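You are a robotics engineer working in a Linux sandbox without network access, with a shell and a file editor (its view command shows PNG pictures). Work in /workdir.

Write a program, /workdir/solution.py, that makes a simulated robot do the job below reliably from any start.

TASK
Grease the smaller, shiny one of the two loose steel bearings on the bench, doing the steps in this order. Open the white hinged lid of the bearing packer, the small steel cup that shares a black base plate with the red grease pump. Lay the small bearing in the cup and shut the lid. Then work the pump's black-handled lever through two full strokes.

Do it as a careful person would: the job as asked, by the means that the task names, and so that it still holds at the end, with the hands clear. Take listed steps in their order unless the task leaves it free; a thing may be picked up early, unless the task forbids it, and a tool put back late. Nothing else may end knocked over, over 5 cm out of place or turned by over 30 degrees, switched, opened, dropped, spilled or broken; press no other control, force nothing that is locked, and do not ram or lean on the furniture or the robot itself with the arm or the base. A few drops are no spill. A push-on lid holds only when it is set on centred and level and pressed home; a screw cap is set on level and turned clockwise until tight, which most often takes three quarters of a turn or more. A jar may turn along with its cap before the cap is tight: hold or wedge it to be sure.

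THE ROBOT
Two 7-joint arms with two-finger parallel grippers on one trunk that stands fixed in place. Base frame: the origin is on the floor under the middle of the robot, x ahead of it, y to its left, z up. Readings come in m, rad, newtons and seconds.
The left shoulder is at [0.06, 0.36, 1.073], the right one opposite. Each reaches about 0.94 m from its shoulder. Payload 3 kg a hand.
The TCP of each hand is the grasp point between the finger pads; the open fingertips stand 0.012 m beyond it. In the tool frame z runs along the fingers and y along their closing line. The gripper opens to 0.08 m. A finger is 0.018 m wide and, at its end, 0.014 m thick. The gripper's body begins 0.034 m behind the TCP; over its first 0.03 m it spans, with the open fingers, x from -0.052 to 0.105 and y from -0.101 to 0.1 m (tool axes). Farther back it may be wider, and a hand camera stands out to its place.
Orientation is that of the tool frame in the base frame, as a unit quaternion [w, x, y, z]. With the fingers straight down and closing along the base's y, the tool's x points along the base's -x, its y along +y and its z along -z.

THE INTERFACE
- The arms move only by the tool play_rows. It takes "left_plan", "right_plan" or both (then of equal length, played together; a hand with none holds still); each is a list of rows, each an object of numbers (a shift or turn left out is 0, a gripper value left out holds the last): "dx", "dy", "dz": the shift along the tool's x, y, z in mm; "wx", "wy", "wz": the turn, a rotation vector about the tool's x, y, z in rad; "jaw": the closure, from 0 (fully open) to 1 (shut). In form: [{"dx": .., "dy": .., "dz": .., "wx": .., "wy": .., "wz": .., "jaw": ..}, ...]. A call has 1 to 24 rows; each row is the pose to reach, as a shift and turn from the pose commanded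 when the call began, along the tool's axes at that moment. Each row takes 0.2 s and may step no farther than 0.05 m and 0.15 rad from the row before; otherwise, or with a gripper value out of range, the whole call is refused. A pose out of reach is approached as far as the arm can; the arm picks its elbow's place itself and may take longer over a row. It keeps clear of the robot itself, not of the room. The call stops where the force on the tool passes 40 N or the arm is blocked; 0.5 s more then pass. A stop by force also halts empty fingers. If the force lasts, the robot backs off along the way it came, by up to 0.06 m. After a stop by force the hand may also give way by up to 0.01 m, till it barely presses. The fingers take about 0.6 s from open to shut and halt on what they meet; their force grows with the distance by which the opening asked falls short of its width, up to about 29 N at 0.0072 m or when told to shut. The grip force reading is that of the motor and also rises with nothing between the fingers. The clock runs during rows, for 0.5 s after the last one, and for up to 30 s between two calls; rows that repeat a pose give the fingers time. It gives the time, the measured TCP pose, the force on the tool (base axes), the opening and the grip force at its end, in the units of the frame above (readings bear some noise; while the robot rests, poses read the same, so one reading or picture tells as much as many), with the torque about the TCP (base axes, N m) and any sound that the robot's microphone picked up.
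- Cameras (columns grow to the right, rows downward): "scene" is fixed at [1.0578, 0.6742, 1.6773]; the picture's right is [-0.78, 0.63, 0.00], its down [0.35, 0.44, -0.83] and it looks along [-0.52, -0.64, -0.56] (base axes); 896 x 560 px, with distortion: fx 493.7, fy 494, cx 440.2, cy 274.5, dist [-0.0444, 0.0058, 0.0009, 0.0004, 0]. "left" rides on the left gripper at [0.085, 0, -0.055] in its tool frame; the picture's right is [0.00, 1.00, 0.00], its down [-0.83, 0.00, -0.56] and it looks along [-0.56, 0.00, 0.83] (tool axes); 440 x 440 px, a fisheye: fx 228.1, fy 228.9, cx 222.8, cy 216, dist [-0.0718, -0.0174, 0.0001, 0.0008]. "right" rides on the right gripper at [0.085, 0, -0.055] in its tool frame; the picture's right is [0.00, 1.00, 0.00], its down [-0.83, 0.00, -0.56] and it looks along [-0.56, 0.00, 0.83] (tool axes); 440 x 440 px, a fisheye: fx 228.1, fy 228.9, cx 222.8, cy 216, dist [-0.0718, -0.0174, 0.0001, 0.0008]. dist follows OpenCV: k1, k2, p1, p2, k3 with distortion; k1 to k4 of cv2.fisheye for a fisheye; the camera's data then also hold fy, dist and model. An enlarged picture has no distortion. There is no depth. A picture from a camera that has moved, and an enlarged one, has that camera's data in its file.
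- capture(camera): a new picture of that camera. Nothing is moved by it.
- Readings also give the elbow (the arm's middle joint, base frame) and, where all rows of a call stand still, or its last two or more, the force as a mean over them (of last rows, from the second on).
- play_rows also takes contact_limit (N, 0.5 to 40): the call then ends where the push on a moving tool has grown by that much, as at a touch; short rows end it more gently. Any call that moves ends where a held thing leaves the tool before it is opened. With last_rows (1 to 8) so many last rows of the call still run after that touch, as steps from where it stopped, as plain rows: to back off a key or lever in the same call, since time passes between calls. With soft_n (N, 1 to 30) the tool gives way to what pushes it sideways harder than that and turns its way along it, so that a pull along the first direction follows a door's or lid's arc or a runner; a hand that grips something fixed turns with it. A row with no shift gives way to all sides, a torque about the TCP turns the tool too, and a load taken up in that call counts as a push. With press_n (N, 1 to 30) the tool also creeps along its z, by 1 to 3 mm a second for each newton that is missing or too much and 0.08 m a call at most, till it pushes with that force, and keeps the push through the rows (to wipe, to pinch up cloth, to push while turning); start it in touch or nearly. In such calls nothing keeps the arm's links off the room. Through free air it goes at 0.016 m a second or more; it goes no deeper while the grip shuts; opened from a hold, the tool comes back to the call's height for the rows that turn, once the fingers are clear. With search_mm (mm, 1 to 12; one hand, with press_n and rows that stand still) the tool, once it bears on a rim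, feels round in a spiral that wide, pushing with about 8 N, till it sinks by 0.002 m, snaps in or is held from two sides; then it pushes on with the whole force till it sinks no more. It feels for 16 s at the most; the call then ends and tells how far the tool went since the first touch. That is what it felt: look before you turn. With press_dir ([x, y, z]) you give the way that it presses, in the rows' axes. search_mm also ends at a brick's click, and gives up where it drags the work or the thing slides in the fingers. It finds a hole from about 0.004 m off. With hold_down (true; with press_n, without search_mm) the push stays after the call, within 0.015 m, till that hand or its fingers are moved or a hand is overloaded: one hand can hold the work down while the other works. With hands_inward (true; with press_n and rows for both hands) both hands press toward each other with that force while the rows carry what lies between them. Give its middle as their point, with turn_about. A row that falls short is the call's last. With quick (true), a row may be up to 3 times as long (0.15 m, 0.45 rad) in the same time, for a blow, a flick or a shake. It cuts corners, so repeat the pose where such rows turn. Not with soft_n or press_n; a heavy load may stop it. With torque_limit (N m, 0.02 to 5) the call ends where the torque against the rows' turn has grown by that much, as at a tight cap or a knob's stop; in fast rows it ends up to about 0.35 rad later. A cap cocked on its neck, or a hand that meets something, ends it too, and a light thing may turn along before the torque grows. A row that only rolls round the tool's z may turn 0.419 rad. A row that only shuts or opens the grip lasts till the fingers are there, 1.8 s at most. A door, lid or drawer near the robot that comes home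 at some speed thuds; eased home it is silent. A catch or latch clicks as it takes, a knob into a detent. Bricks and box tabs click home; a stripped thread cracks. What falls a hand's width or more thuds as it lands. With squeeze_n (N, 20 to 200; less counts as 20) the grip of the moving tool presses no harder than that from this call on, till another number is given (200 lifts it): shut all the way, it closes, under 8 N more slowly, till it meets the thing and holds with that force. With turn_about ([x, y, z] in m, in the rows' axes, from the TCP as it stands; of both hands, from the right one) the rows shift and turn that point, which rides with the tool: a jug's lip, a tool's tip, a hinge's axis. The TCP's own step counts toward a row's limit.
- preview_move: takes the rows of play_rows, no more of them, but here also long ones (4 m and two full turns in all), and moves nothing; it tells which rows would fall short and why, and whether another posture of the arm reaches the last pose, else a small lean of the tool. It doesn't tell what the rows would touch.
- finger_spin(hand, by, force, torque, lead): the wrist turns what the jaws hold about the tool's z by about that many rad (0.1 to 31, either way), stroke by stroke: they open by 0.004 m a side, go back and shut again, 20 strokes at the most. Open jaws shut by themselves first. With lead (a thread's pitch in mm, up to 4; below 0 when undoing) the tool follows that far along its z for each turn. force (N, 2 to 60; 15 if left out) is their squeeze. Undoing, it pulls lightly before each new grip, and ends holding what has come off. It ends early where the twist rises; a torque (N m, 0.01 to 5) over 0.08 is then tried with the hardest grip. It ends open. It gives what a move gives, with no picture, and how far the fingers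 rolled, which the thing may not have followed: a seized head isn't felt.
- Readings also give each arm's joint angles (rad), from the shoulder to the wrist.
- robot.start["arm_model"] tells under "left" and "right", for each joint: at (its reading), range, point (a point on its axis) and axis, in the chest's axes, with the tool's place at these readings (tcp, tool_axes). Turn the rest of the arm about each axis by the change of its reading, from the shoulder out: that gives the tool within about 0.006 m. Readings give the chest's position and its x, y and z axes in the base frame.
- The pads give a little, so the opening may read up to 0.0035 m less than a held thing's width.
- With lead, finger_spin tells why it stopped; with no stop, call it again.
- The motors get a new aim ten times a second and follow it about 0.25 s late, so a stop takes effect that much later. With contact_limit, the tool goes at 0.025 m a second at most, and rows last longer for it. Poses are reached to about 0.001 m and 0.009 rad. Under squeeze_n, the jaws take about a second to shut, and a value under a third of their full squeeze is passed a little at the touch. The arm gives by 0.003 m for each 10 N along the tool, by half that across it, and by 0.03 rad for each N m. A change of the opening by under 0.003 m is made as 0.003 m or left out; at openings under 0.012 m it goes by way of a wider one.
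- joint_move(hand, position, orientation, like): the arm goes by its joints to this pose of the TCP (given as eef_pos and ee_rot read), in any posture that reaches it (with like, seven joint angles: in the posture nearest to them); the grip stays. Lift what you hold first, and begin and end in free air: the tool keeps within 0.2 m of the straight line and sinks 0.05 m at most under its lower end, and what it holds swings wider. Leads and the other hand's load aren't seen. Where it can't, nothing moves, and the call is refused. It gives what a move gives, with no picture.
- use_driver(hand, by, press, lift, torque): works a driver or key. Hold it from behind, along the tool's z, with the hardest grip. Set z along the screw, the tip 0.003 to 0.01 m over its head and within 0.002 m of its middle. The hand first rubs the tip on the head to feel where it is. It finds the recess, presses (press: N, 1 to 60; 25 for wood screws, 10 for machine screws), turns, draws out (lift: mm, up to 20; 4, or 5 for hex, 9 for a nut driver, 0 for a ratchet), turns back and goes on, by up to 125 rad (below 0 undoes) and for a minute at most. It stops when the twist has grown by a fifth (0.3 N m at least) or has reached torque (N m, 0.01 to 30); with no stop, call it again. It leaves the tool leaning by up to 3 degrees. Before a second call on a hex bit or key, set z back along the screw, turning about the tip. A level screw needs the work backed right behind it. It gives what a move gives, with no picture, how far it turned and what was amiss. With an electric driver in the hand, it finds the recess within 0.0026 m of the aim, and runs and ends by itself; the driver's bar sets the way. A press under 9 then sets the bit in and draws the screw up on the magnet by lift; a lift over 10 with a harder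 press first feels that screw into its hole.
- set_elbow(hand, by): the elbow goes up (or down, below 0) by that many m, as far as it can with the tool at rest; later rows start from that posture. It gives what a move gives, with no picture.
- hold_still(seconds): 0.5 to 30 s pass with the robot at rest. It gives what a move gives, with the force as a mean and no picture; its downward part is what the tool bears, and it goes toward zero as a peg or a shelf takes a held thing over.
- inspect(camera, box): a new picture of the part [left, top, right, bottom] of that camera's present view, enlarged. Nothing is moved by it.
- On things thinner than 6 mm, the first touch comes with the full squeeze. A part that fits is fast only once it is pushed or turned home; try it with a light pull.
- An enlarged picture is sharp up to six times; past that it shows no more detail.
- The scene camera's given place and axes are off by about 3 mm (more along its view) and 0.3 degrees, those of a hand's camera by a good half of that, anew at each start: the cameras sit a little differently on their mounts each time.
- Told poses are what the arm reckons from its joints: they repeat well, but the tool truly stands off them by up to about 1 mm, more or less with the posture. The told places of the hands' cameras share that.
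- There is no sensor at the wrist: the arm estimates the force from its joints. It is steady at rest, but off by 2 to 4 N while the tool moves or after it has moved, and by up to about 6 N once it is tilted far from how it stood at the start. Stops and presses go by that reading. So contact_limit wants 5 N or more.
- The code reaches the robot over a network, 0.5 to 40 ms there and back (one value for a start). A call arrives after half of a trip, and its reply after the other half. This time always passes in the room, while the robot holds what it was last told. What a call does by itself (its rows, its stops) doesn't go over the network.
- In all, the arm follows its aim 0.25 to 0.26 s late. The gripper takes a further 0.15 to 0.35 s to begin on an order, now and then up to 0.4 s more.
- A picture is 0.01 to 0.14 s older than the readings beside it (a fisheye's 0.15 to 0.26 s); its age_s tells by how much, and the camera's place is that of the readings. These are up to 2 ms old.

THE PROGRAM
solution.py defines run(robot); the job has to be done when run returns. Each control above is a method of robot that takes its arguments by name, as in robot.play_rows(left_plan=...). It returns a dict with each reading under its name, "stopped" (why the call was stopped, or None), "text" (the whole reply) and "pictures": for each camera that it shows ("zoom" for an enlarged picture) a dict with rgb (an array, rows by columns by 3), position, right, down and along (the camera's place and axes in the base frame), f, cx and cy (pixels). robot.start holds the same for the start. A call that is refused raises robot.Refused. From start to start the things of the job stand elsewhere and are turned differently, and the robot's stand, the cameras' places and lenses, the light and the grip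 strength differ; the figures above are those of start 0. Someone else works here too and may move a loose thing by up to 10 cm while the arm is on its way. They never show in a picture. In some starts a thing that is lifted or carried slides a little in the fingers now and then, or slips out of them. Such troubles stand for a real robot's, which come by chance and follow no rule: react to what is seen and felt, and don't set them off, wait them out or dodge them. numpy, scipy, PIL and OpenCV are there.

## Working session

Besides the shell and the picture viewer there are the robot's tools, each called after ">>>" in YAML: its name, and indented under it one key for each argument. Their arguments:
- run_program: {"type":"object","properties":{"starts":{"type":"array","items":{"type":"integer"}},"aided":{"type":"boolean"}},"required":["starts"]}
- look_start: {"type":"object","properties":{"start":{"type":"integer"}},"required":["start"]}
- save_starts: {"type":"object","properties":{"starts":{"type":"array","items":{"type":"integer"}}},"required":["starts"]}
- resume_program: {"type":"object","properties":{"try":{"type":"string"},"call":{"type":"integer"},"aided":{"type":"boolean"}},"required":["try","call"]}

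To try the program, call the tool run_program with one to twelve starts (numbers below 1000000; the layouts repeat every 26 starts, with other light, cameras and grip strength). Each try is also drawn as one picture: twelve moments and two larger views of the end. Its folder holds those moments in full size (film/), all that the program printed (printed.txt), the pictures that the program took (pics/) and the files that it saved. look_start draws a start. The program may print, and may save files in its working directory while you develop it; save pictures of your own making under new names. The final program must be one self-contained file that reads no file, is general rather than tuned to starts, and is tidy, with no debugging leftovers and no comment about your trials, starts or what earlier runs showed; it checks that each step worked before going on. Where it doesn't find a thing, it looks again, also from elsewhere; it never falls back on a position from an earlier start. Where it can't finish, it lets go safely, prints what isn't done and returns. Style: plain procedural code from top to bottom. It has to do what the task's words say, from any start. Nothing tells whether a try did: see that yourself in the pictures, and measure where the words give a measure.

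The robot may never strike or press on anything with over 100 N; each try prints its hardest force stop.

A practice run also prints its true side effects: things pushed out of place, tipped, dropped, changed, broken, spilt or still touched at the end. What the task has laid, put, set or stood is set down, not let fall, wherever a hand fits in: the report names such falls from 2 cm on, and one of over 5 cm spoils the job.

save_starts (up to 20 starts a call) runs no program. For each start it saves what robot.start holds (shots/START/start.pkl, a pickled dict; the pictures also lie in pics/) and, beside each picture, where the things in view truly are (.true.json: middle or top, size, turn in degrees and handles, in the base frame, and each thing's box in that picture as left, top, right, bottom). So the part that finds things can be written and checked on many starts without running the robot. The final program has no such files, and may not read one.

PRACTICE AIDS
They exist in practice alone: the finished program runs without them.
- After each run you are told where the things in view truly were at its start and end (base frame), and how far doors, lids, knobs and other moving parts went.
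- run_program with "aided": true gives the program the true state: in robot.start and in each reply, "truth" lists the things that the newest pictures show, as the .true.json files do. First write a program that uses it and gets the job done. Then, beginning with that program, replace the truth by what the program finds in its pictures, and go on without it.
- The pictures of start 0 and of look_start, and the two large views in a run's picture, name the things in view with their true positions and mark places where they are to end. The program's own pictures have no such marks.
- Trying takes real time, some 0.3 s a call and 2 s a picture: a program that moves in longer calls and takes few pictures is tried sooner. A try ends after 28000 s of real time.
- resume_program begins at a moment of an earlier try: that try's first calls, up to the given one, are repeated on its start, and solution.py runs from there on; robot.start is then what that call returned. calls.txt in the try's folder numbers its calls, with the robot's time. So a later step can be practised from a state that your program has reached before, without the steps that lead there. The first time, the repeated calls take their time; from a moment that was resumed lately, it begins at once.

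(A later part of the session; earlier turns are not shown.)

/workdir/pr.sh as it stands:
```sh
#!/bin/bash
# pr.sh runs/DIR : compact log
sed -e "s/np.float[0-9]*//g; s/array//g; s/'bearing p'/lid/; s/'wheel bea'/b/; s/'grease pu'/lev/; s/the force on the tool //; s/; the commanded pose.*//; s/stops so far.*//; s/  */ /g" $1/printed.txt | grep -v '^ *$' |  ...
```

```bash
cd /workdir && python3 sm.py 018 | cut -c1-420; grep -h DROPPING runs/018*/printed.txt; ./pr.sh runs/018_start5 | sed -n '/DROPPING/,$p' | cut -c1-170 | head -60
```

```text
018_start2 pk1.,-1.2,-0.3,0.1,0.26 m=l59,l63,l82,l13,l67,l87,l82,l13,r83 lid=0.0,103.5,0.0 carry(l m17 l38 y45>-15) pickT finNone0.0 bearF carry(l m14 l38 y-15>-15) pickT finNone0.0 bearF carry(l m19 l-22 y120>150) pickT bearT stroT stroT Fmax 22#140 Fj 4 dj 0.07#155 b=0.799,0.072,0.957,0 #73 t=96.9 play l n=16 stopped in row 6 left hand: the held thing left the tool; the comma OK
018_start3 pk2.,-0.2,0.5,0.,0.27 m=l67,l63,l82,l13,l91,l73,l63,l55,l30,l69,l13,r77 lid=0.0,103.5,0.0 carry(l m15 l38 y-15>-15) pickT finNone0.0 bearF finNone0.04 finNone0.01 carry(l m6 l38 y-15>-15) pickF bearT stroT stroT Fmax 25#143 Fj 3 dj 0.08#39 b=0.75,0.017,0.957,0 OK
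018_start5 pk0.5,-0.2,-0.3,0.1,0.25 m=l54,l63,l81,l13,l69,l63,l48,l27,l29,l69,l13,l69,l63,l78,l30,l54,l63,l78,l30,l54,l63,l78 lid=0.0,105.0,4.5,9.0,4.5,9.0,4.5,9.0 finNone0.09 finNone0.0 carry(l m17 l38 y-15>-15) finNone0.0 pickF carry(l m17 l38 y-15>-15) pickT finNone0.1 bearF bearT Fmax 19#24 Fj 5 dj 0.16#46 b=0.842,0.117,0.964,18 Stopped, as the lid stays at 9 degrees. Not done: shut the lid, work the lever throug
018_start7 pk1.7,0.5,-1.2,0.1,0.27 m=l29,l63,l42,l13,l50,l36,l40,l13,r86 lid=0.0,103.5,0.0 carry(l m17 l38 y-15>-15) pickT finNone0.0 bearF finNone0.01 carry(l m11 l38 y-30>-30) pickT bearT stroT stroT Fmax 25#136 Fj 3 dj 0.21#115 b=0.752,0.069,0.957,0 #128 t=178.0 play r n=4 stopped in row 3 right hand: the force on the tool passed its limi OK
018_start8 pk1.,0.5,-1.,-0.1,0.26 m=l67,l63,l82,l13,l77,l57,l13,r77 lid=0.0,105.0,0.0 carry(l m17 l38 y15>-15) pickT finNone0.0 bearF carry(l m6 l38 y-15>-15) pickT bearT stroT stroT Fmax 23#126 Fj 4 dj 0.07#40 b=0.751,0.02,0.957,0 OK
018_start9 pk1.5,1.5,-1.5,-0.1,0.25 m=l37,l63,l79,l13,l53,l53,l29,l69,l13,r86 lid=0.0,105.0,0.0 carry(l m17 l38 y45>-30) pickT bearF carry(l m6 l38 y-15>-15) pickF bearT stroT stroT Fmax 29#140 Fj 5 dj 0.12#87 b=0.749,0.065,0.957,0 OK
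018_start14 pk0.5,0.3,-1.3,0.1,0.26 m=l31,l63,l50,l13,l62,l83,l13,r97 lid=0.0,103.5,0.0 carry(l m17 l38 y0>-15) pickT finNone0.0 bearF carry(l m17 l38 y-15>-15) pickT bearT stroT stroT Fmax 22#126 Fj 4 dj 0.10#65 b=0.751,0.121,0.957,0 OK
018_start17 pk1.2,-0.5,-0.8,0.1,0.26 m=l53,l63,l82,l13,l78,l65,l66,l67,l13,r83 lid=0.0,105.0,0.0 carry(l m17 l38 y-15>-15) finNone0.0 pickF carry(l m17 l38 y0>-15) pickT finNone0.0 bearF carry(l m17 l38 y0>-15) pickT finNone0.0 bearF carry(l m17 l38 y0>-15) pickT bearT stroT stroT Fmax 20#166 Fj 3 dj 0.11#82 b=0.801,0.07,0.957,0 #65 t=80.5 play l n=20 stopped in row 3 left hand: the held thing left the tool; the comm
018_start19 pk1.2,0.8,-0.3,0.1,0.26 m=l55,l63,l82,l13,l64,l73,l93,l13,r82 lid=0.0,105.0,0.0 carry(l m17 l38 y15>-15) finNone0.0 pickF carry(l m17 l38 y0>-15) pickT finNone0.0 bearF carry(l m17 l38 y-15>-15) pickT bearT stroT stroT Fmax 24#137 Fj 2 dj 0.05#36 b=0.802,0.071,0.957,0 OK
018_start21 pk2.3,0.3,-0.3,0.1,0.27 m=l42,l63,l51,l10,l33,l33,l69,l10,l42,l63,l75,l30,l42,l63,l78,l30,l42,l63,l78 lid=0.0,103.5,10.5,10.5,4.5,9.0,4.5,9.0 carry(l m17 l38 y-30>-30) pickT bearF bearT Fmax 20#25 Fj 4 dj 0.14#14 b=0.84,0.017,0.965,19 Stopped, as the lid stays at 9 degrees. Not done: shut the lid, work the lever through two FAIL
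DROPPING at 6 [-0.0809  0.0693  0.1017]
DROPPING at 9 [-0.0534  0.0784  0.107 ]
DROPPING at 5 [-0.0606  0.1458  0.1   ]
DROPPING at 9 [-0.0023  0.0702  0.107 ]
DROPPING at 11 [-0.0183 -0.0098  0.1105]
DROPPING at 11 [0.0048 0.027  0.1105]
DROPPING at 12 [-0.0103 -0.0033  0.1122]
DROPPING at 10 [-0.032   0.0083  0.1087]
DROPPING at 11 [-0.0047  0.0306  0.1105]
DROPPING at 12 [0.0055 0.0274 0.1174]
DROPPING at 12 [-0.0103 -0.0033 0.1122]
 #77 t=93.1 play l n=1 p=[-0.0104 -0.003 0.1126] F=[1.0, 0.5, 0.7] w=0.0602 g=0.1 
 #78 t=94.2 play l n=1 p=[-0.0104 -0.003 0.1125] F=[1.1, 0.7, 0.8] w=0.0 g=23.7 
 #79 t=96.1 play l n=2 p=[-0.0099 -0.0029 0.1472] F=[-0.5, -0.2, -0.4] w=0.0 g=23.7 
 #81 capture left {lid: 105.0, b: ([0.842, 0.117, 0.964], 18), lev: -0.0}
look [0.0s]: [ 86. 1.3 -57. ]
find_bearing [0.0s]: (None, 0.1)
bearing_in_cup [0.0s]: False
 #83 capture scene {lid: 105.0, b: ([0.842, 0.117, 0.964], 18), lev: -0.0}
look [0.0s]: 
 #85 capture left {lid: 105.0, b: ([0.842, 0.117, 0.964], 18), lev: -0.0}
look [0.0s]: [ 86. 1.3 -57. ]
 #87 capture right {lid: 105.0, b: ([0.842, 0.117, 0.964], 18), lev: -0.0}
look [0.0s]: [ 84.8 0.9 -54.9]
find_bearing [0.4s]: ((([0.844 , 0.1168, 0.9637]), 'err mm', ([ 2. , -0.2, -7.2])), 0.39)
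choose_path [0.0s]: ('left', 48, ([ 0.29, 0.52, 0.06, 1.27, -0.26, 0.87, -2.68]), (0.029))
 #88 t=102.0 play l n=1 p=[-0.01 -0.0031 0.1469] F=[-0.2, -0.3, -0.3] w=0.0797 g=0.1 
 #89 t=103.5 join l dj=0.08 p=[-0.0957 0.0164 0.5425] F=[1.1, -0.8, 0.3] w=0.0797 g=0.0 
 #90 t=105.6 join l dj=0.01 p=[-0.0328 -0.0023 0.264 ] F=[0.6, 0.3, -0.4] w=0.0797 g=0.1 
 #92 capture left {lid: 105.0, b: ([0.842, 0.117, 0.964], 18), lev: -0.0}
look [0.0s]: [ 85.5 1.1 -57.3]
find_bearing [0.0s]: ((([0.842 , 0.1178, 0.9637]), 'err mm', ([ 0. , 0.8, -7.2])), 0.31)
choose_path [0.0s]: ('left', 50, ([ 0.19, 0.44, 0.04, 1.78, -0.89, 0.22, -2.11]), (0.069))
 #93 t=108.6 play l n=1 p=[-0.0322 -0.0032 0.2643] F=[0.4, 0.9, -0.7] w=0.0797 g=0.0 
 #94 t=110.2 join l dj=0.02 p=[-0.0654 0.0406 0.254 ] F=[1.8, 0.0, -0.1] w=0.0797 g=0.1 
 #95 t=111.2 join l dj=0.01 p=[-0.0613 0.04 0.1409] F=[3.4, 0.1, 3.8] w=0.0797 g=0.0 
 #97 capture left {lid: 105.0, b: ([0.842, 0.117, 0.964], 18), lev: -0.0}
look [0.0s]: [ 85.6 1.2 -57.1]
 #99 capture left {lid: 105.0, b: ([0.842, 0.117, 0.964], 18), lev: -0.0}
look [0.0s]: [ 85.6 1.2 -57.1]
find_bearing [0.0s]: ((([0.845 , 0.1153, 0.9637]), 'err mm', ([ 3. , -1.7, -7.2])), 0.26)
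fit_bearing [0.0s]: ((([0.8447, 0.1163, 0.9664]), 'err mm', ([ 2.7, -0.7, -4.6])), 'moved', ([-0.3, 1. , 2.7]), 'tilt', ([-0.3 , 0.01]), 0.3)
bearing_in_cup [0.0s]: True
choose_path [0.6s]: ('left', 45, ([ 0.24, 0.77, 0.1 , 1.07, -0.39, 0.7 , -2.63]), (0.013))
 #100 t=114.9 play l n=1 p=[-0.0612 0.04 0.141 ] F=[3.3, -0.2, 3.7] w=0.0517 g=0.1 
 #101 t=116.9 join l dj=0.02 p=[0.0243 0.0032 0.3316] F=[1.8, 0.8, -0.9] w=0.0517 g=0.1 
 #102 t=118.0 join l dj=0.03 p=[ 0.0383 -0.0001 0.2032] F=[1.2, 0.9, 0.5] w=0.0517 g=0.1 
 #103 t=120.5 play l n=3 p=[0.0681 0. 0.1643] F=[-0.7, 0.4, 2.2] w=0.0517 g=0.0 
 #104 t=122.2 play l n=1 p=[0.0681 0.0004 0.1644] F=[-3.6, 3.4, 2.2] w=0.0299 g=20.9 
 #105 t=127.5 play l n=24 p=[-0.0523 0.0004 0.0935] F=[3.2, 5.0, 11.0] w=0.0299 g=21.5 
 #106 t=128.4 play l n=2 p=[-0.0524 0.0004 0.0934] F=[3.3, 4.8, 14.6] w=0.0299 g=21.1 
 #107 t=130.3 play l n=1 p=[-0.0524 0.0004 0.0935] F=[0.5, 1.8, 1.0] w=0.0519 g=0.0 
 #108 t=132.1 play l n=6 p=[-0.0899 0. 0.1325] F=[2.1, -0.4, 0.7] w=0.0519 g=0.0 
 #110 capture left {lid: 8.7, b: ([0.842, 0.117, 0.964], 18), lev: -0.0}
look [0.0s]: [ 85.9 1.3 -57. ]
lid_angle [0.2s]: 4.5
choose_path [0.1s]: ('left', 50, ([ 0.03, 0.23, 0.01, 2.02, -0.25, 0.11, -2.87]), (0.069))
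 #111 t=134.6 play l n=1 p=[-0.0898 0. 0.1328] F=[1.8, -0.2, 1.4] w=0.0799 g=0.0 
 #112 t=136.9 join l dj=0.01 p=[-0.0812 0.1993 0.201 ] F=[0.2, 0.1, 1.3] w=0.0799 g=0.2 
 #114 capture left {lid: 8.7, b: ([0.842, 0.117, 0.964], 18), lev: -0.0}
look [0.0s]: [ 85.8 1.4 -56.9]
choose_path [0.1s]: ('left', 48, ([ 0.22, 0.51, 0.05, 1.48, -0.25, 0.66, -2.72]), (0.063))
 #115 t=139.5 play l n=1 p=[-0.0817 0.1998 0.2011] F=[0.0, 0.3, 1.2] w=0.0799 g=0.1 
 #116 t=141.8 join l dj=0.03 p=[-0.0265 0.0502 0.1895] F=[0.4, 0.9, -0.5] w=0.0799 g=0.0 
 #118 capture left {lid: 8.7, b: ([0.842, 0.117, 0.964], 18), lev: -0.0}
look [0.0s]: [ 85.3 1.3 -57. ]
choose_path [0.0s]: ('left', 52, ([ 0.24, 0.27, 0.02, 1.96, -2.06, 0.25, -0.95]), (0.078))
 #119 t=144.4 play l n=1 p=[-0.0265 0.0502 0.1895] F=[0.4, 1.0, -0.7] w=0.0799 g=0.0 
 #120 t=147.6 join l dj=0.01 p=[-0.1346 0.0395 0.1391] F=[1.9, 0.3, 0.8] w=0.0799 g=0.0 
 #122 capture left {lid: 8.7, b: ([0.842, 0.117, 0.964], 18), lev: -0.0}
```

```bash
cd /workdir && python3 - <<'EOF'
import glob,re,numpy as np
rows=[]
for f in sorted(glob.glob('runs/01[3-8]*/printed.txt')):
    L=[re.sub(r'np\.float\d+|array|[()\[\]\']','',l) for l in open(f).read().split('\n')]
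    for i,l in enumerate(L):
        if l.startswith('bearing_in_cup') and L[i-1].startswith('fit_bearing') and 'None' not in L[i-1]:
            m=re.search(r'tilt,\s*(\S+)\s*,\s*(\S+)\s*,\s*(\S+)',L[i-1]); z=float(L[i-1].split(':')[1].split(',')[2])
            rows.append((round(np.hypot(float(m[1]),float(m[2])),2),z,float(m[3]),l.split(':')[1],f[5:17]))
rows.sort(); print(len(rows)); print(*rows[-14:],sep='\n'); print(min(r[1] for r in rows),max(r[1] for r in rows if r[0]<0.15))
EOF
for s in 3 9 7; do echo == $s; ./pr.sh runs/018_start$s | sed -n '/DROPPING/,/bearing_in_cup.*True/p' | grep -v '^look' | cut -c1-170; done
```

```text
57
(np.float64(0.07), 0.9628, 0.24, ' True', '017_start27/')
(np.float64(0.07), 0.9637, 0.27, ' True', '017_start47/')
(np.float64(0.07), 0.9643, 0.28, ' True', '015_start13/')
(np.float64(0.08), 0.9626, 0.24, ' True', '018_start7/p')
(np.float64(0.08), 0.9627, 0.27, ' True', '017_start12/')
(np.float64(0.08), 0.963, 0.29, ' True', '018_start14/')
(np.float64(0.08), 0.9631, 0.25, ' True', '016_start30/')
(np.float64(0.08), 0.9648, 0.25, ' True', '016_start75/')
(np.float64(0.13), 0.9616, 0.28, ' True', '014_start5/p')
(np.float64(0.13), 0.9624, 0.26, ' True', '017_start36/')
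(np.float64(0.26), 0.9716, 0.21, ' False', '018_start21/')
(np.float64(0.3), 0.9664, 0.3, ' True', '018_start5/p')
(np.float64(0.32), 0.9679, 0.33, ' True', '018_start21/')
(np.float64(0.4), 0.9705, 0.18, ' False', '018_start9/p')
0.9613 0.9664
== 3
DROPPING at 11 [0.0048 0.027 0.1105]
 #48 t=66.5 play l n=1 p=[0.0045 0.0269 0.1108] F=[-0.9, 0.5, 0.0] w=0.0604 g=0.0 
 #49 t=67.8 play l n=1 p=[0.0045 0.0269 0.1106] F=[-0.9, 0.3, 0.1] w=0.0 g=19.7 
 #50 t=69.8 play l n=2 p=[0.0047 0.0271 0.1457] F=[-1.7, 0.6, 0.9] w=0.0 g=19.5 
 #52 capture left {lid: 105.0, b: ([0.756, 0.036, 0.966], 23), lev: -0.0}
find_bearing [0.0s]: (None, 0.0)
bearing_in_cup [0.0s]: False
 #54 capture scene {lid: 105.0, b: ([0.756, 0.036, 0.966], 23), lev: -0.0}
 #56 capture left {lid: 105.0, b: ([0.756, 0.036, 0.966], 23), lev: -0.0}
 #58 capture right {lid: 105.0, b: ([0.756, 0.036, 0.966], 23), lev: -0.0}
find_bearing [0.3s]: (None, 0.04)
choose_path [0.0s]: ('left', 50, ([ 0.31, 0. , -0.15, 2.25, -0.82, 0.16, -2.22]), (0.073))
 #59 t=75.8 play l n=1 p=[0.0047 0.0271 0.1455] F=[-1.6, 1.0, 1.0] w=0.08 g=0.0 
 #60 t=77.7 join l dj=0.05 p=[-0.0815 0.2005 0.2008] F=[-1.0, 0.1, 0.7] w=0.08 g=0.1 
 #62 capture left {lid: 105.0, b: ([0.756, 0.036, 0.966], 23), lev: -0.0}
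find_bearing [0.1s]: (None, 0.01)
choose_path [0.0s]: ('left', 48, ([ 0.45, 0.32, -0.02, 1.75, -0.36, 0.62, -2.46]), (0.063))
 #63 t=79.7 play l n=1 p=[-0.0813 0.2001 0.2009] F=[-1.0, 0.0, 0.8] w=0.08 g=0.2 
 #64 t=81.3 join l dj=0.03 p=[-0.0261 0.0494 0.1903] F=[-1.7, -0.3, 0.3] w=0.08 g=0.0 
 #66 capture left {lid: 105.0, b: ([0.756, 0.036, 0.966], 23), lev: -0.0}
find_bearing [0.1s]: ((([0.756 , 0.0363, 0.9785]), 'err mm', ([0. , 0.3, 5.5])), 0.2)
choose_path [0.0s]: ('left', 48, ([ 0.49, 0.33, 0.01, 1.5 , -0.32, 0.86, -2.49]), (0.055))
 #67 t=83.3 play l n=1 p=[-0.0261 0.0497 0.1903] F=[-1.8, -0.1, 0.2] w=0.08 g=0.1 
 #68 t=84.5 join l dj=0.01 p=[-0.0227 0.0162 0.2775] F=[-0.9, 0.0, 0.2] w=0.08 g=0.1 
 #70 capture left {lid: 105.0, b: ([0.756, 0.036, 0.966], 23), lev: -0.0}
find_bearing [0.0s]: ((([0.757 , 0.0343, 0.9785]), 'err mm', ([ 1. , -1.7, 5.5])), 0.27)
plan_carry [1.1s]: ('left', 'margin', (0.006), 'lean', 38, 'yaws', [-15, -15], 'mid', ([0.0025, 0.0073, 0.1355]), 'bearing', ([0.005 , 0.0145, 0.078 ]))
 #71 t=88.1 play l n=1 p=[-0.0227 0.0164 0.2775] F=[-1.1, 0.0, 0.3] w=0.072 g=0.0 
 #72 t=89.6 join l dj=0.01 p=[-0.001 0.0178 0.2721] F=[-2.0, 1.0, 0.7] w=0.072 g=0.0 
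 #73 t=90.6 join l dj=0.01 p=[0.0053 0.0144 0.1573] F=[0.2, 0.6, 0.8] w=0.072 g=0.1 
 #75 capture left {lid: 105.0, b: ([0.756, 0.036, 0.966], 23), lev: -0.0}
find_bearing [0.0s]: ((([0.7575, 0.0338, 0.9785]), 'err mm', ([ 1.5, -2.2, 5.5])), 0.28)
 #76 t=94.8 play l n=13 p=[0.0053 0.0135 0.1073] F=[-0.6, 1.0, 1.7] w=0.072 g=0.1 
 #78 capture left {lid: 105.0, b: ([0.756, 0.036, 0.966], 23), lev: -0.0}
find_bearing [0.0s]: ((([0.758 , 0.0343, 0.9785]), 'err mm', ([ 2. , -1.7, 5.5])), 0.17)
 #79 t=97.8 play l n=7 p=[0.0058 0.0142 0.0824] F=[-1.3, -0.1, 0.4] w=0.072 g=0.1 
 #80 t=99.3 play l n=1 p=[0.0058 0.0143 0.0823] F=[-1.8, 0.1, 0.1] w=0.0 g=17.0 
 #81 t=100.7 play l n=1 p=[0.0059 0.0143 0.0824] F=[-1.9, -0.2, 0.1] w=0.0718 g=0.0 
 #82 t=102.0 play l n=4 p=[0.0043 0.0141 0.1571] F=[-0.9, 0.7, -0.6] w=0.0718 g=0.0 
pick_bearing [0.1s]: False
 #84 capture scene {lid: 105.0, b: ([0.75, 0.017, 0.957], 0), lev: -0.0}
 #86 capture left {lid: 105.0, b: ([0.75, 0.017, 0.957], 0), lev: -0.0}
 #88 capture right {lid: 105.0, b: ([0.75, 0.017, 0.957], 0), lev: -0.0}
find_bearing [0.3s]: ((([0.7495, 0.0163, 0.9645]), 'err mm', ([-0.5, -0.7, 0.5])), 0.43)
choose_path [0.0s]: ('left', 48, ([ 0.51, 0.35, 0.02, 1.51, -0.35, 0.85, -2.45]), (0.03))
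 #89 t=106.6 play l n=1 p=[0.0048 0.0143 0.1569] F=[-1.0, 0.7, -0.3] w=0.08 g=0.1 
 #90 t=108.4 join l dj=0.02 p=[-0.0005 0.0163 0.2718] F=[-1.6, 0.9, 1.8] w=0.08 g=0.0 
 #91 t=109.8 join l dj=0.04 p=[-0.0484 0.0074 0.3741] F=[-0.1, 0.4, 0.7] w=0.08 g=0.0 
 #92 t=110.8 join l dj=0.04 p=[-0.0292 -0.0034 0.2633] F=[-1.1, 0.5, 0.7] w=0.08 g=0.0 
 #94 capture left {lid: 105.0, b: ([0.75, 0.017, 0.957], 0), lev: -0.0}
find_bearing [0.0s]: ((([0.7505, 0.0178, 0.9645]), 'err mm', ([0.5, 0.8, 0.5])), 0.37)
choose_path [0.1s]: ('left', 50, ([ 0.45, 0.29, -0.03, 1.96, -1.09, 0.33, -1.76]), (0.069))
 #95 t=113.8 play l n=1 p=[-0.0289 -0.0033 0.2641] F=[-0.4, 0.0, -0.2] w=0.08 g=0.0 
 #96 t=115.5 join l dj=0.02 p=[-0.0639 0.0417 0.2456] F=[-0.6, 1.2, 0.2] w=0.08 g=0.0 
 #97 t=116.7 join l dj=0.01 p=[-0.0613 0.0398 0.1411] F=[-1.3, -0.1, 0.5] w=0.08 g=0.2 
 #99 capture left {lid: 105.0, b: ([0.75, 0.017, 0.957], 0), lev: -0.0}
 #101 capture left {lid: 105.0, b: ([0.75, 0.017, 0.957], 0), lev: -0.0}
find_bearing [0.0s]: ((([0.75 , 0.0173, 0.9645]), 'err mm', ([0. , 0.3, 0.5])), 0.34)
fit_bearing [0.0s]: ((([0.7505, 0.0173, 0.964 ]), 'err mm', ([0.5, 0.3, 0. ])), 'moved', ([ 0.5, 0. , -0.5]), 'tilt', ([-0. , 0.02]), 0.27)
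bearing_in_cup [0.0s]: True
== 9
DROPPING at 12 [0.0055 0.0274 0.1174]
 #51 t=70.6 play l n=1 p=[0.006 0.0271 0.1173] F=[-1.5, 2.0, 0.3] w=0.0603 g=0.1 
 #52 t=72.0 play l n=1 p=[0.0059 0.0271 0.1172] F=[-1.5, 2.1, 0.2] w=0.0 g=21.4 
 #53 t=74.0 play l n=2 p=[0.0059 0.0275 0.1526] F=[-3.1, 2.8, -0.9] w=0.0 g=21.9 
 #55 capture left {lid: 105.0, b: ([0.756, 0.084, 0.965], 21), lev: -0.0}
find_bearing [0.0s]: ((([0.758 , 0.084 , 0.9765]), 'err mm', ([2. , 0. , 4.5])), 0.14)
fit_bearing [0.0s]: ((([0.7573, 0.083 , 0.9705]), 'err mm', ([ 1.3, -1. , -1.5])), 'moved', ([-0.7, -1. , -6. ]), 'tilt', ([0.01, 0.4 ]), 0.18)
bearing_in_cup [0.1s]: False
 #57 capture scene {lid: 105.0, b: ([0.756, 0.084, 0.965], 21), lev: -0.0}
 #59 capture left {lid: 105.0, b: ([0.756, 0.084, 0.965], 21), lev: -0.0}
 #61 capture right {lid: 105.0, b: ([0.756, 0.084, 0.965], 21), lev: -0.0}
find_bearing [0.3s]: ((([0.758 , 0.0835, 0.9765]), 'err mm', ([ 2. , -0.5, 4.5])), 0.26)
choose_path [0.0s]: ('left', 48, ([ 0.46, 0.27, -0.04, 1.61, -0.28, 0.8 , -2.57]), (0.053))
 #62 t=80.2 play l n=1 p=[0.0058 0.0274 0.1524] F=[-2.9, 2.7, -0.9] w=0.0798 g=0.0 
 #63 t=81.3 join l dj=0.03 p=[0.0025 0.0268 0.2472] F=[-3.0, 1.0, 0.5] w=0.0798 g=0.1 
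 #64 t=83.0 join l dj=0.01 p=[-0.0201 0.0118 0.2782] F=[-0.9, 1.1, -1.0] w=0.0798 g=0.0 
 #66 capture left {lid: 105.0, b: ([0.756, 0.084, 0.965], 21), lev: -0.0}
find_bearing [0.0s]: ((([0.757 , 0.084 , 0.9765]), 'err mm', ([1. , 0. , 4.5])), 0.28)
plan_carry [1.2s]: ('left', 'margin', (0.006), 'lean', 38, 'yaws', [-15, -15], 'mid', ([0.0027, 0.0063, 0.1355]), 'bearing', ([0.0055, 0.0125, 0.078 ]))
 #67 t=86.6 play l n=1 p=[-0.0199 0.0121 0.278 ] F=[-0.9, 1.1, -1.1] w=0.0718 g=0.0 
 #68 t=88.0 join l dj=0.01 p=[0.0002 0.0145 0.2694] F=[-3.1, 1.1, 1.7] w=0.0718 g=0.0 
 #69 t=89.0 join l dj=0.01 p=[0.005 0.0126 0.1571] F=[-1.4, 1.3, -0.2] w=0.0718 g=0.1 
 #71 capture left {lid: 105.0, b: ([0.756, 0.084, 0.965], 21), lev: -0.0}
find_bearing [0.0s]: ((([0.758 , 0.0835, 0.9765]), 'err mm', ([ 2. , -0.5, 4.5])), 0.28)
 #72 t=93.2 play l n=13 p=[0.0062 0.012 0.1059] F=[-0.1, 2.6, 1.0] w=0.0718 g=0.1 
 #74 capture left {lid: 105.0, b: ([0.756, 0.084, 0.965], 21), lev: -0.0}
find_bearing [0.0s]: ((([0.7585, 0.0835, 0.9765]), 'err mm', ([ 2.5, -0.5, 4.5])), 0.18)
 #75 t=96.2 play l n=7 p=[0.0064 0.0122 0.0815] F=[-1.2, 2.9, -0.1] w=0.0718 g=0.1 
 #76 t=97.5 play l n=1 p=[0.0071 0.0122 0.082 ] F=[-1.6, 2.7, -0.9] w=0.0 g=22.9 
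 #77 t=98.9 play l n=1 p=[0.0071 0.0122 0.082 ] F=[-1.7, 2.7, -0.9] w=0.0715 g=0.1 
 #78 t=100.2 play l n=4 p=[0.005 0.0129 0.1569] F=[-2.8, 1.1, 0.1] w=0.0715 g=0.0 
pick_bearing [0.1s]: False
 #80 capture scene {lid: 105.0, b: ([0.749, 0.065, 0.957], 0), lev: -0.0}
 #82 capture left {lid: 105.0, b: ([0.749, 0.065, 0.957], 0), lev: -0.0}
 #84 capture right {lid: 105.0, b: ([0.749, 0.065, 0.957], 0), lev: -0.0}
find_bearing [0.3s]: ((([0.7495, 0.0655, 0.9625]), 'err mm', ([ 0.5, 0.5, -1.5])), 0.65)
choose_path [0.0s]: ('left', 48, ([ 0.48, 0.27, -0.03, 1.64, -0.3 , 0.78, -2.52]), (0.029))
 #85 t=104.9 play l n=1 p=[0.005 0.0126 0.157 ] F=[-2.9, 1.1, 0.5] w=0.0795 g=0.0 
 #86 t=105.9 join l dj=0.02 p=[0.0002 0.0145 0.2697] F=[-2.0, 2.8, 0.6] w=0.0795 g=0.0 
 #87 t=107.3 join l dj=0.12 p=[-0.047 0.0041 0.3705] F=[-1.2, 1.5, -0.5] w=0.0795 g=0.1 
 #88 t=108.3 join l dj=0.04 p=[-0.0284 -0.0067 0.265 ] F=[-2.2, 2.4, -1.1] w=0.0795 g=0.1 
 #90 capture left {lid: 105.0, b: ([0.749, 0.065, 0.957], 0), lev: -0.0}
find_bearing [0.0s]: ((([0.7505, 0.0665, 0.9625]), 'err mm', ([ 1.5, 1.5, -1.5])), 0.34)
choose_path [0.0s]: ('left', 50, ([ 0.4 , 0.24, -0.08, 2.05, -1.13, 0.24, -1.78]), (0.069))
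 #91 t=110.5 play l n=1 p=[-0.0279 -0.0057 0.2636] F=[-1.6, 2.5, -0.4] w=0.0795 g=0.0 
 #92 t=112.4 join l dj=0.11 p=[-0.0639 0.041 0.2431] F=[-3.4, 1.8, 1.6] w=0.0795 g=0.2 
 #93 t=113.4 join l dj=0.01 p=[-0.0611 0.0397 0.1411] F=[-2.3, 2.0, 2.2] w=0.0795 g=0.0 
 #95 capture left {lid: 105.0, b: ([0.749, 0.065, 0.957], 0), lev: -0.0}
 #97 capture left {lid: 105.0, b: ([0.749, 0.065, 0.957], 0), lev: -0.0}
find_bearing [0.0s]: ((([0.7505, 0.0655, 0.9625]), 'err mm', ([ 1.5, 0.5, -1.5])), 0.35)
fit_bearing [0.0s]: ((([0.7505, 0.066 , 0.9637]), 'err mm', ([ 1.5, 1. , -0.3])), 'moved', ([0. , 0.5, 1.2]), 'tilt', ([-0.01, 0.05]), 0.27)
bearing_in_cup [0.0s]: True
== 7
DROPPING at 10 [-0.032 0.0083 0.1087]
 #52 t=73.8 play l n=1 p=[-0.0315 0.009 0.1089] F=[-0.3, -0.3, 0.2] w=0.0604 g=0.1 
 #53 t=75.1 play l n=1 p=[-0.0316 0.009 0.1088] F=[-0.3, -0.3, 0.2] w=0.0 g=30.3 
 #54 t=77.0 play l n=2 p=[-0.0318 0.008 0.1438] F=[0.0, -0.7, -0.9] w=0.0 g=29.9 
 #56 capture left {lid: 105.0, b: ([0.719, 0.08, 0.971], 0), lev: -0.0}
find_bearing [0.0s]: (None, 0.0)
bearing_in_cup [0.0s]: False
 #58 capture scene {lid: 105.0, b: ([0.719, 0.08, 0.971], 0), lev: -0.0}
 #60 capture left {lid: 105.0, b: ([0.719, 0.08, 0.971], 0), lev: -0.0}
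 #62 capture right {lid: 105.0, b: ([0.719, 0.08, 0.971], 0), lev: -0.0}
find_bearing [0.3s]: (None, 0.01)
choose_path [0.0s]: ('left', 50, ([ 0.19, -0.02, -0.12, 2.31, -0.69, 0.09, -2.4 ]), (0.036))
 #63 t=83.4 play l n=1 p=[-0.0318 0.0078 0.1436] F=[-0.1, -0.7, -0.8] w=0.0798 g=0.1 
 #64 t=84.8 join l dj=0.08 p=[-0.0814 0.2006 0.2012] F=[1.0, -1.3, 0.2] w=0.0798 g=0.0 
 #66 capture left {lid: 105.0, b: ([0.719, 0.08, 0.971], 0), lev: -0.0}
find_bearing [0.1s]: ((([0.7203, 0.0805, 0.9768]), 'err mm', ([ 1.3, 0.5, -1.2])), 0.38)
choose_path [0.0s]: ('left', 48, ([ 0.43, 0.16, 0.02, 1.75, -0.32, 0.78, -2.51]), (0.04))
 #67 t=86.8 play l n=1 p=[-0.0811 0.2002 0.2014] F=[0.8, -1.3, 0.0] w=0.0798 g=0.0 
 #68 t=87.8 join l dj=0.01 p=[-0.0924 0.2016 0.2932] F=[0.1, -0.4, 0.1] w=0.0798 g=0.0 
 #69 t=89.7 join l dj=0.01 p=[-0.0578 0.0098 0.2778] F=[-0.2, 0.4, 1.0] w=0.0798 g=0.0 
 #71 capture left {lid: 105.0, b: ([0.719, 0.08, 0.971], 0), lev: -0.0}
find_bearing [0.0s]: ((([0.7203, 0.0815, 0.9768]), 'err mm', ([ 1.3, 1.5, -1.2])), 0.47)
plan_carry [1.2s]: ('left', 'margin', (0.011), 'lean', 38, 'yaws', [-30, -30], 'mid', ([-0.0157, 0.0055, 0.1355]), 'bearing', ([-0.0315, 0.0111, 0.078 ]))
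 #72 t=93.2 play l n=1 p=[-0.0578 0.0099 0.2776] F=[-0.2, 0.3, 0.9] w=0.0718 g=0.1 
 #73 t=94.2 join l dj=0.01 p=[-0.0788 0.0193 0.3808] F=[0.0, -0.7, -0.2] w=0.0718 g=0.0 
 #74 t=96.2 join l dj=0.08 p=[-0.0363 0.0127 0.2627] F=[-0.4, -0.1, -0.1] w=0.0718 g=0.1 
 #75 t=97.2 join l dj=0.01 p=[-0.0317 0.0109 0.1572] F=[0.9, 0.2, 1.6] w=0.0718 g=0.1 
 #77 capture left {lid: 105.0, b: ([0.719, 0.08, 0.971], 0), lev: -0.0}
find_bearing [0.0s]: ((([0.7198, 0.0815, 0.9768]), 'err mm', ([ 0.8, 1.5, -1.2])), 0.48)
 #78 t=101.4 play l n=13 p=[-0.0322 0.0107 0.1066] F=[1.1, 0.6, 1.4] w=0.0718 g=0.1 
 #80 capture left {lid: 105.0, b: ([0.719, 0.08, 0.971], 0), lev: -0.0}
find_bearing [0.0s]: ((([0.7198, 0.081 , 0.9768]), 'err mm', ([ 0.8, 1. , -1.2])), 0.38)
 #81 t=104.5 play l n=7 p=[-0.032 0.0108 0.0818] F=[0.4, -0.2, 1.3] w=0.0718 g=0.1 
 #82 t=106.1 play l n=1 p=[-0.032 0.0108 0.0817] F=[0.7, -0.4, 1.3] w=0.046 g=39.9 
pick_bearing [0.1s]: True
 #83 t=109.9 play l n=16 p=[0.0001 0.0003 0.114 ] F=[-0.2, -0.5, -0.4] w=0.046 g=39.6 
 #85 capture left {lid: 105.0, b: ([0.752, 0.071, 1.003], 0), lev: -0.0}
fit_bearing [0.0s]: ((([0.7517, 0.0714, 1.0082]), 'err mm', ([-0.3, 0.4, -1.8])), 'moved', ([-0. , 0.9, -0.6]), 'tilt', ([-0.03, 0.01]), 0.29)
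 #86 t=111.7 play l n=1 p=[ 0.0001 -0.0007 0.1137] F=[0.3, -0.1, -0.8] w=0.046 g=39.7 
 #87 t=114.7 play l n=12 p=[ 0.0002 -0.0009 0.0907] F=[1.0, 0.0, 1.0] w=0.046 g=39.5 
 #89 capture left {lid: 105.0, b: ([0.752, 0.069, 0.98], 0), lev: -0.0}
fit_bearing [0.0s]: ((([0.7518, 0.0703, 0.9852]), 'err mm', ([-0.2, 1.3, -1.8])), 'moved', ([ 0. , 0.7, -0.6]), 'tilt', ([-0.04, 0.02]), 0.22)
 #90 t=116.6 play l n=1 p=[ 0.0002 -0.0008 0.0909] F=[1.0, 0.0, 1.1] w=0.046 g=40.1 
 #91 t=118.3 play l n=6 p=[-0.0001 -0.0005 0.0809] F=[0.7, -0.6, 0.7] w=0.046 g=40.1 
 #92 t=119.3 play l n=1 p=[ 0.0001 -0.0009 0.0809] F=[0.8, -0.7, 1.4] w=0.056 g=0.0 
 #93 t=120.6 play l n=4 p=[ 0.0003 -0.0004 0.1143] F=[1.4, -0.3, -0.7] w=0.056 g=0.1 
 #95 capture left {lid: 105.0, b: ([0.752, 0.069, 0.957], 0), lev: -0.0}
find_bearing [0.0s]: ((([0.7532, 0.07 , 0.9628]), 'err mm', ([ 1.2, 1. , -1.2])), 0.26)
fit_bearing [0.0s]: ((([0.7519, 0.0704, 0.9626]), 'err mm', ([-0.1, 1.4, -1.4])), 'moved', ([-1.3, 0.4, -0.2]), 'tilt', ([0.05, 0.06]), 0.24)
bearing_in_cup [0.1s]: True
```

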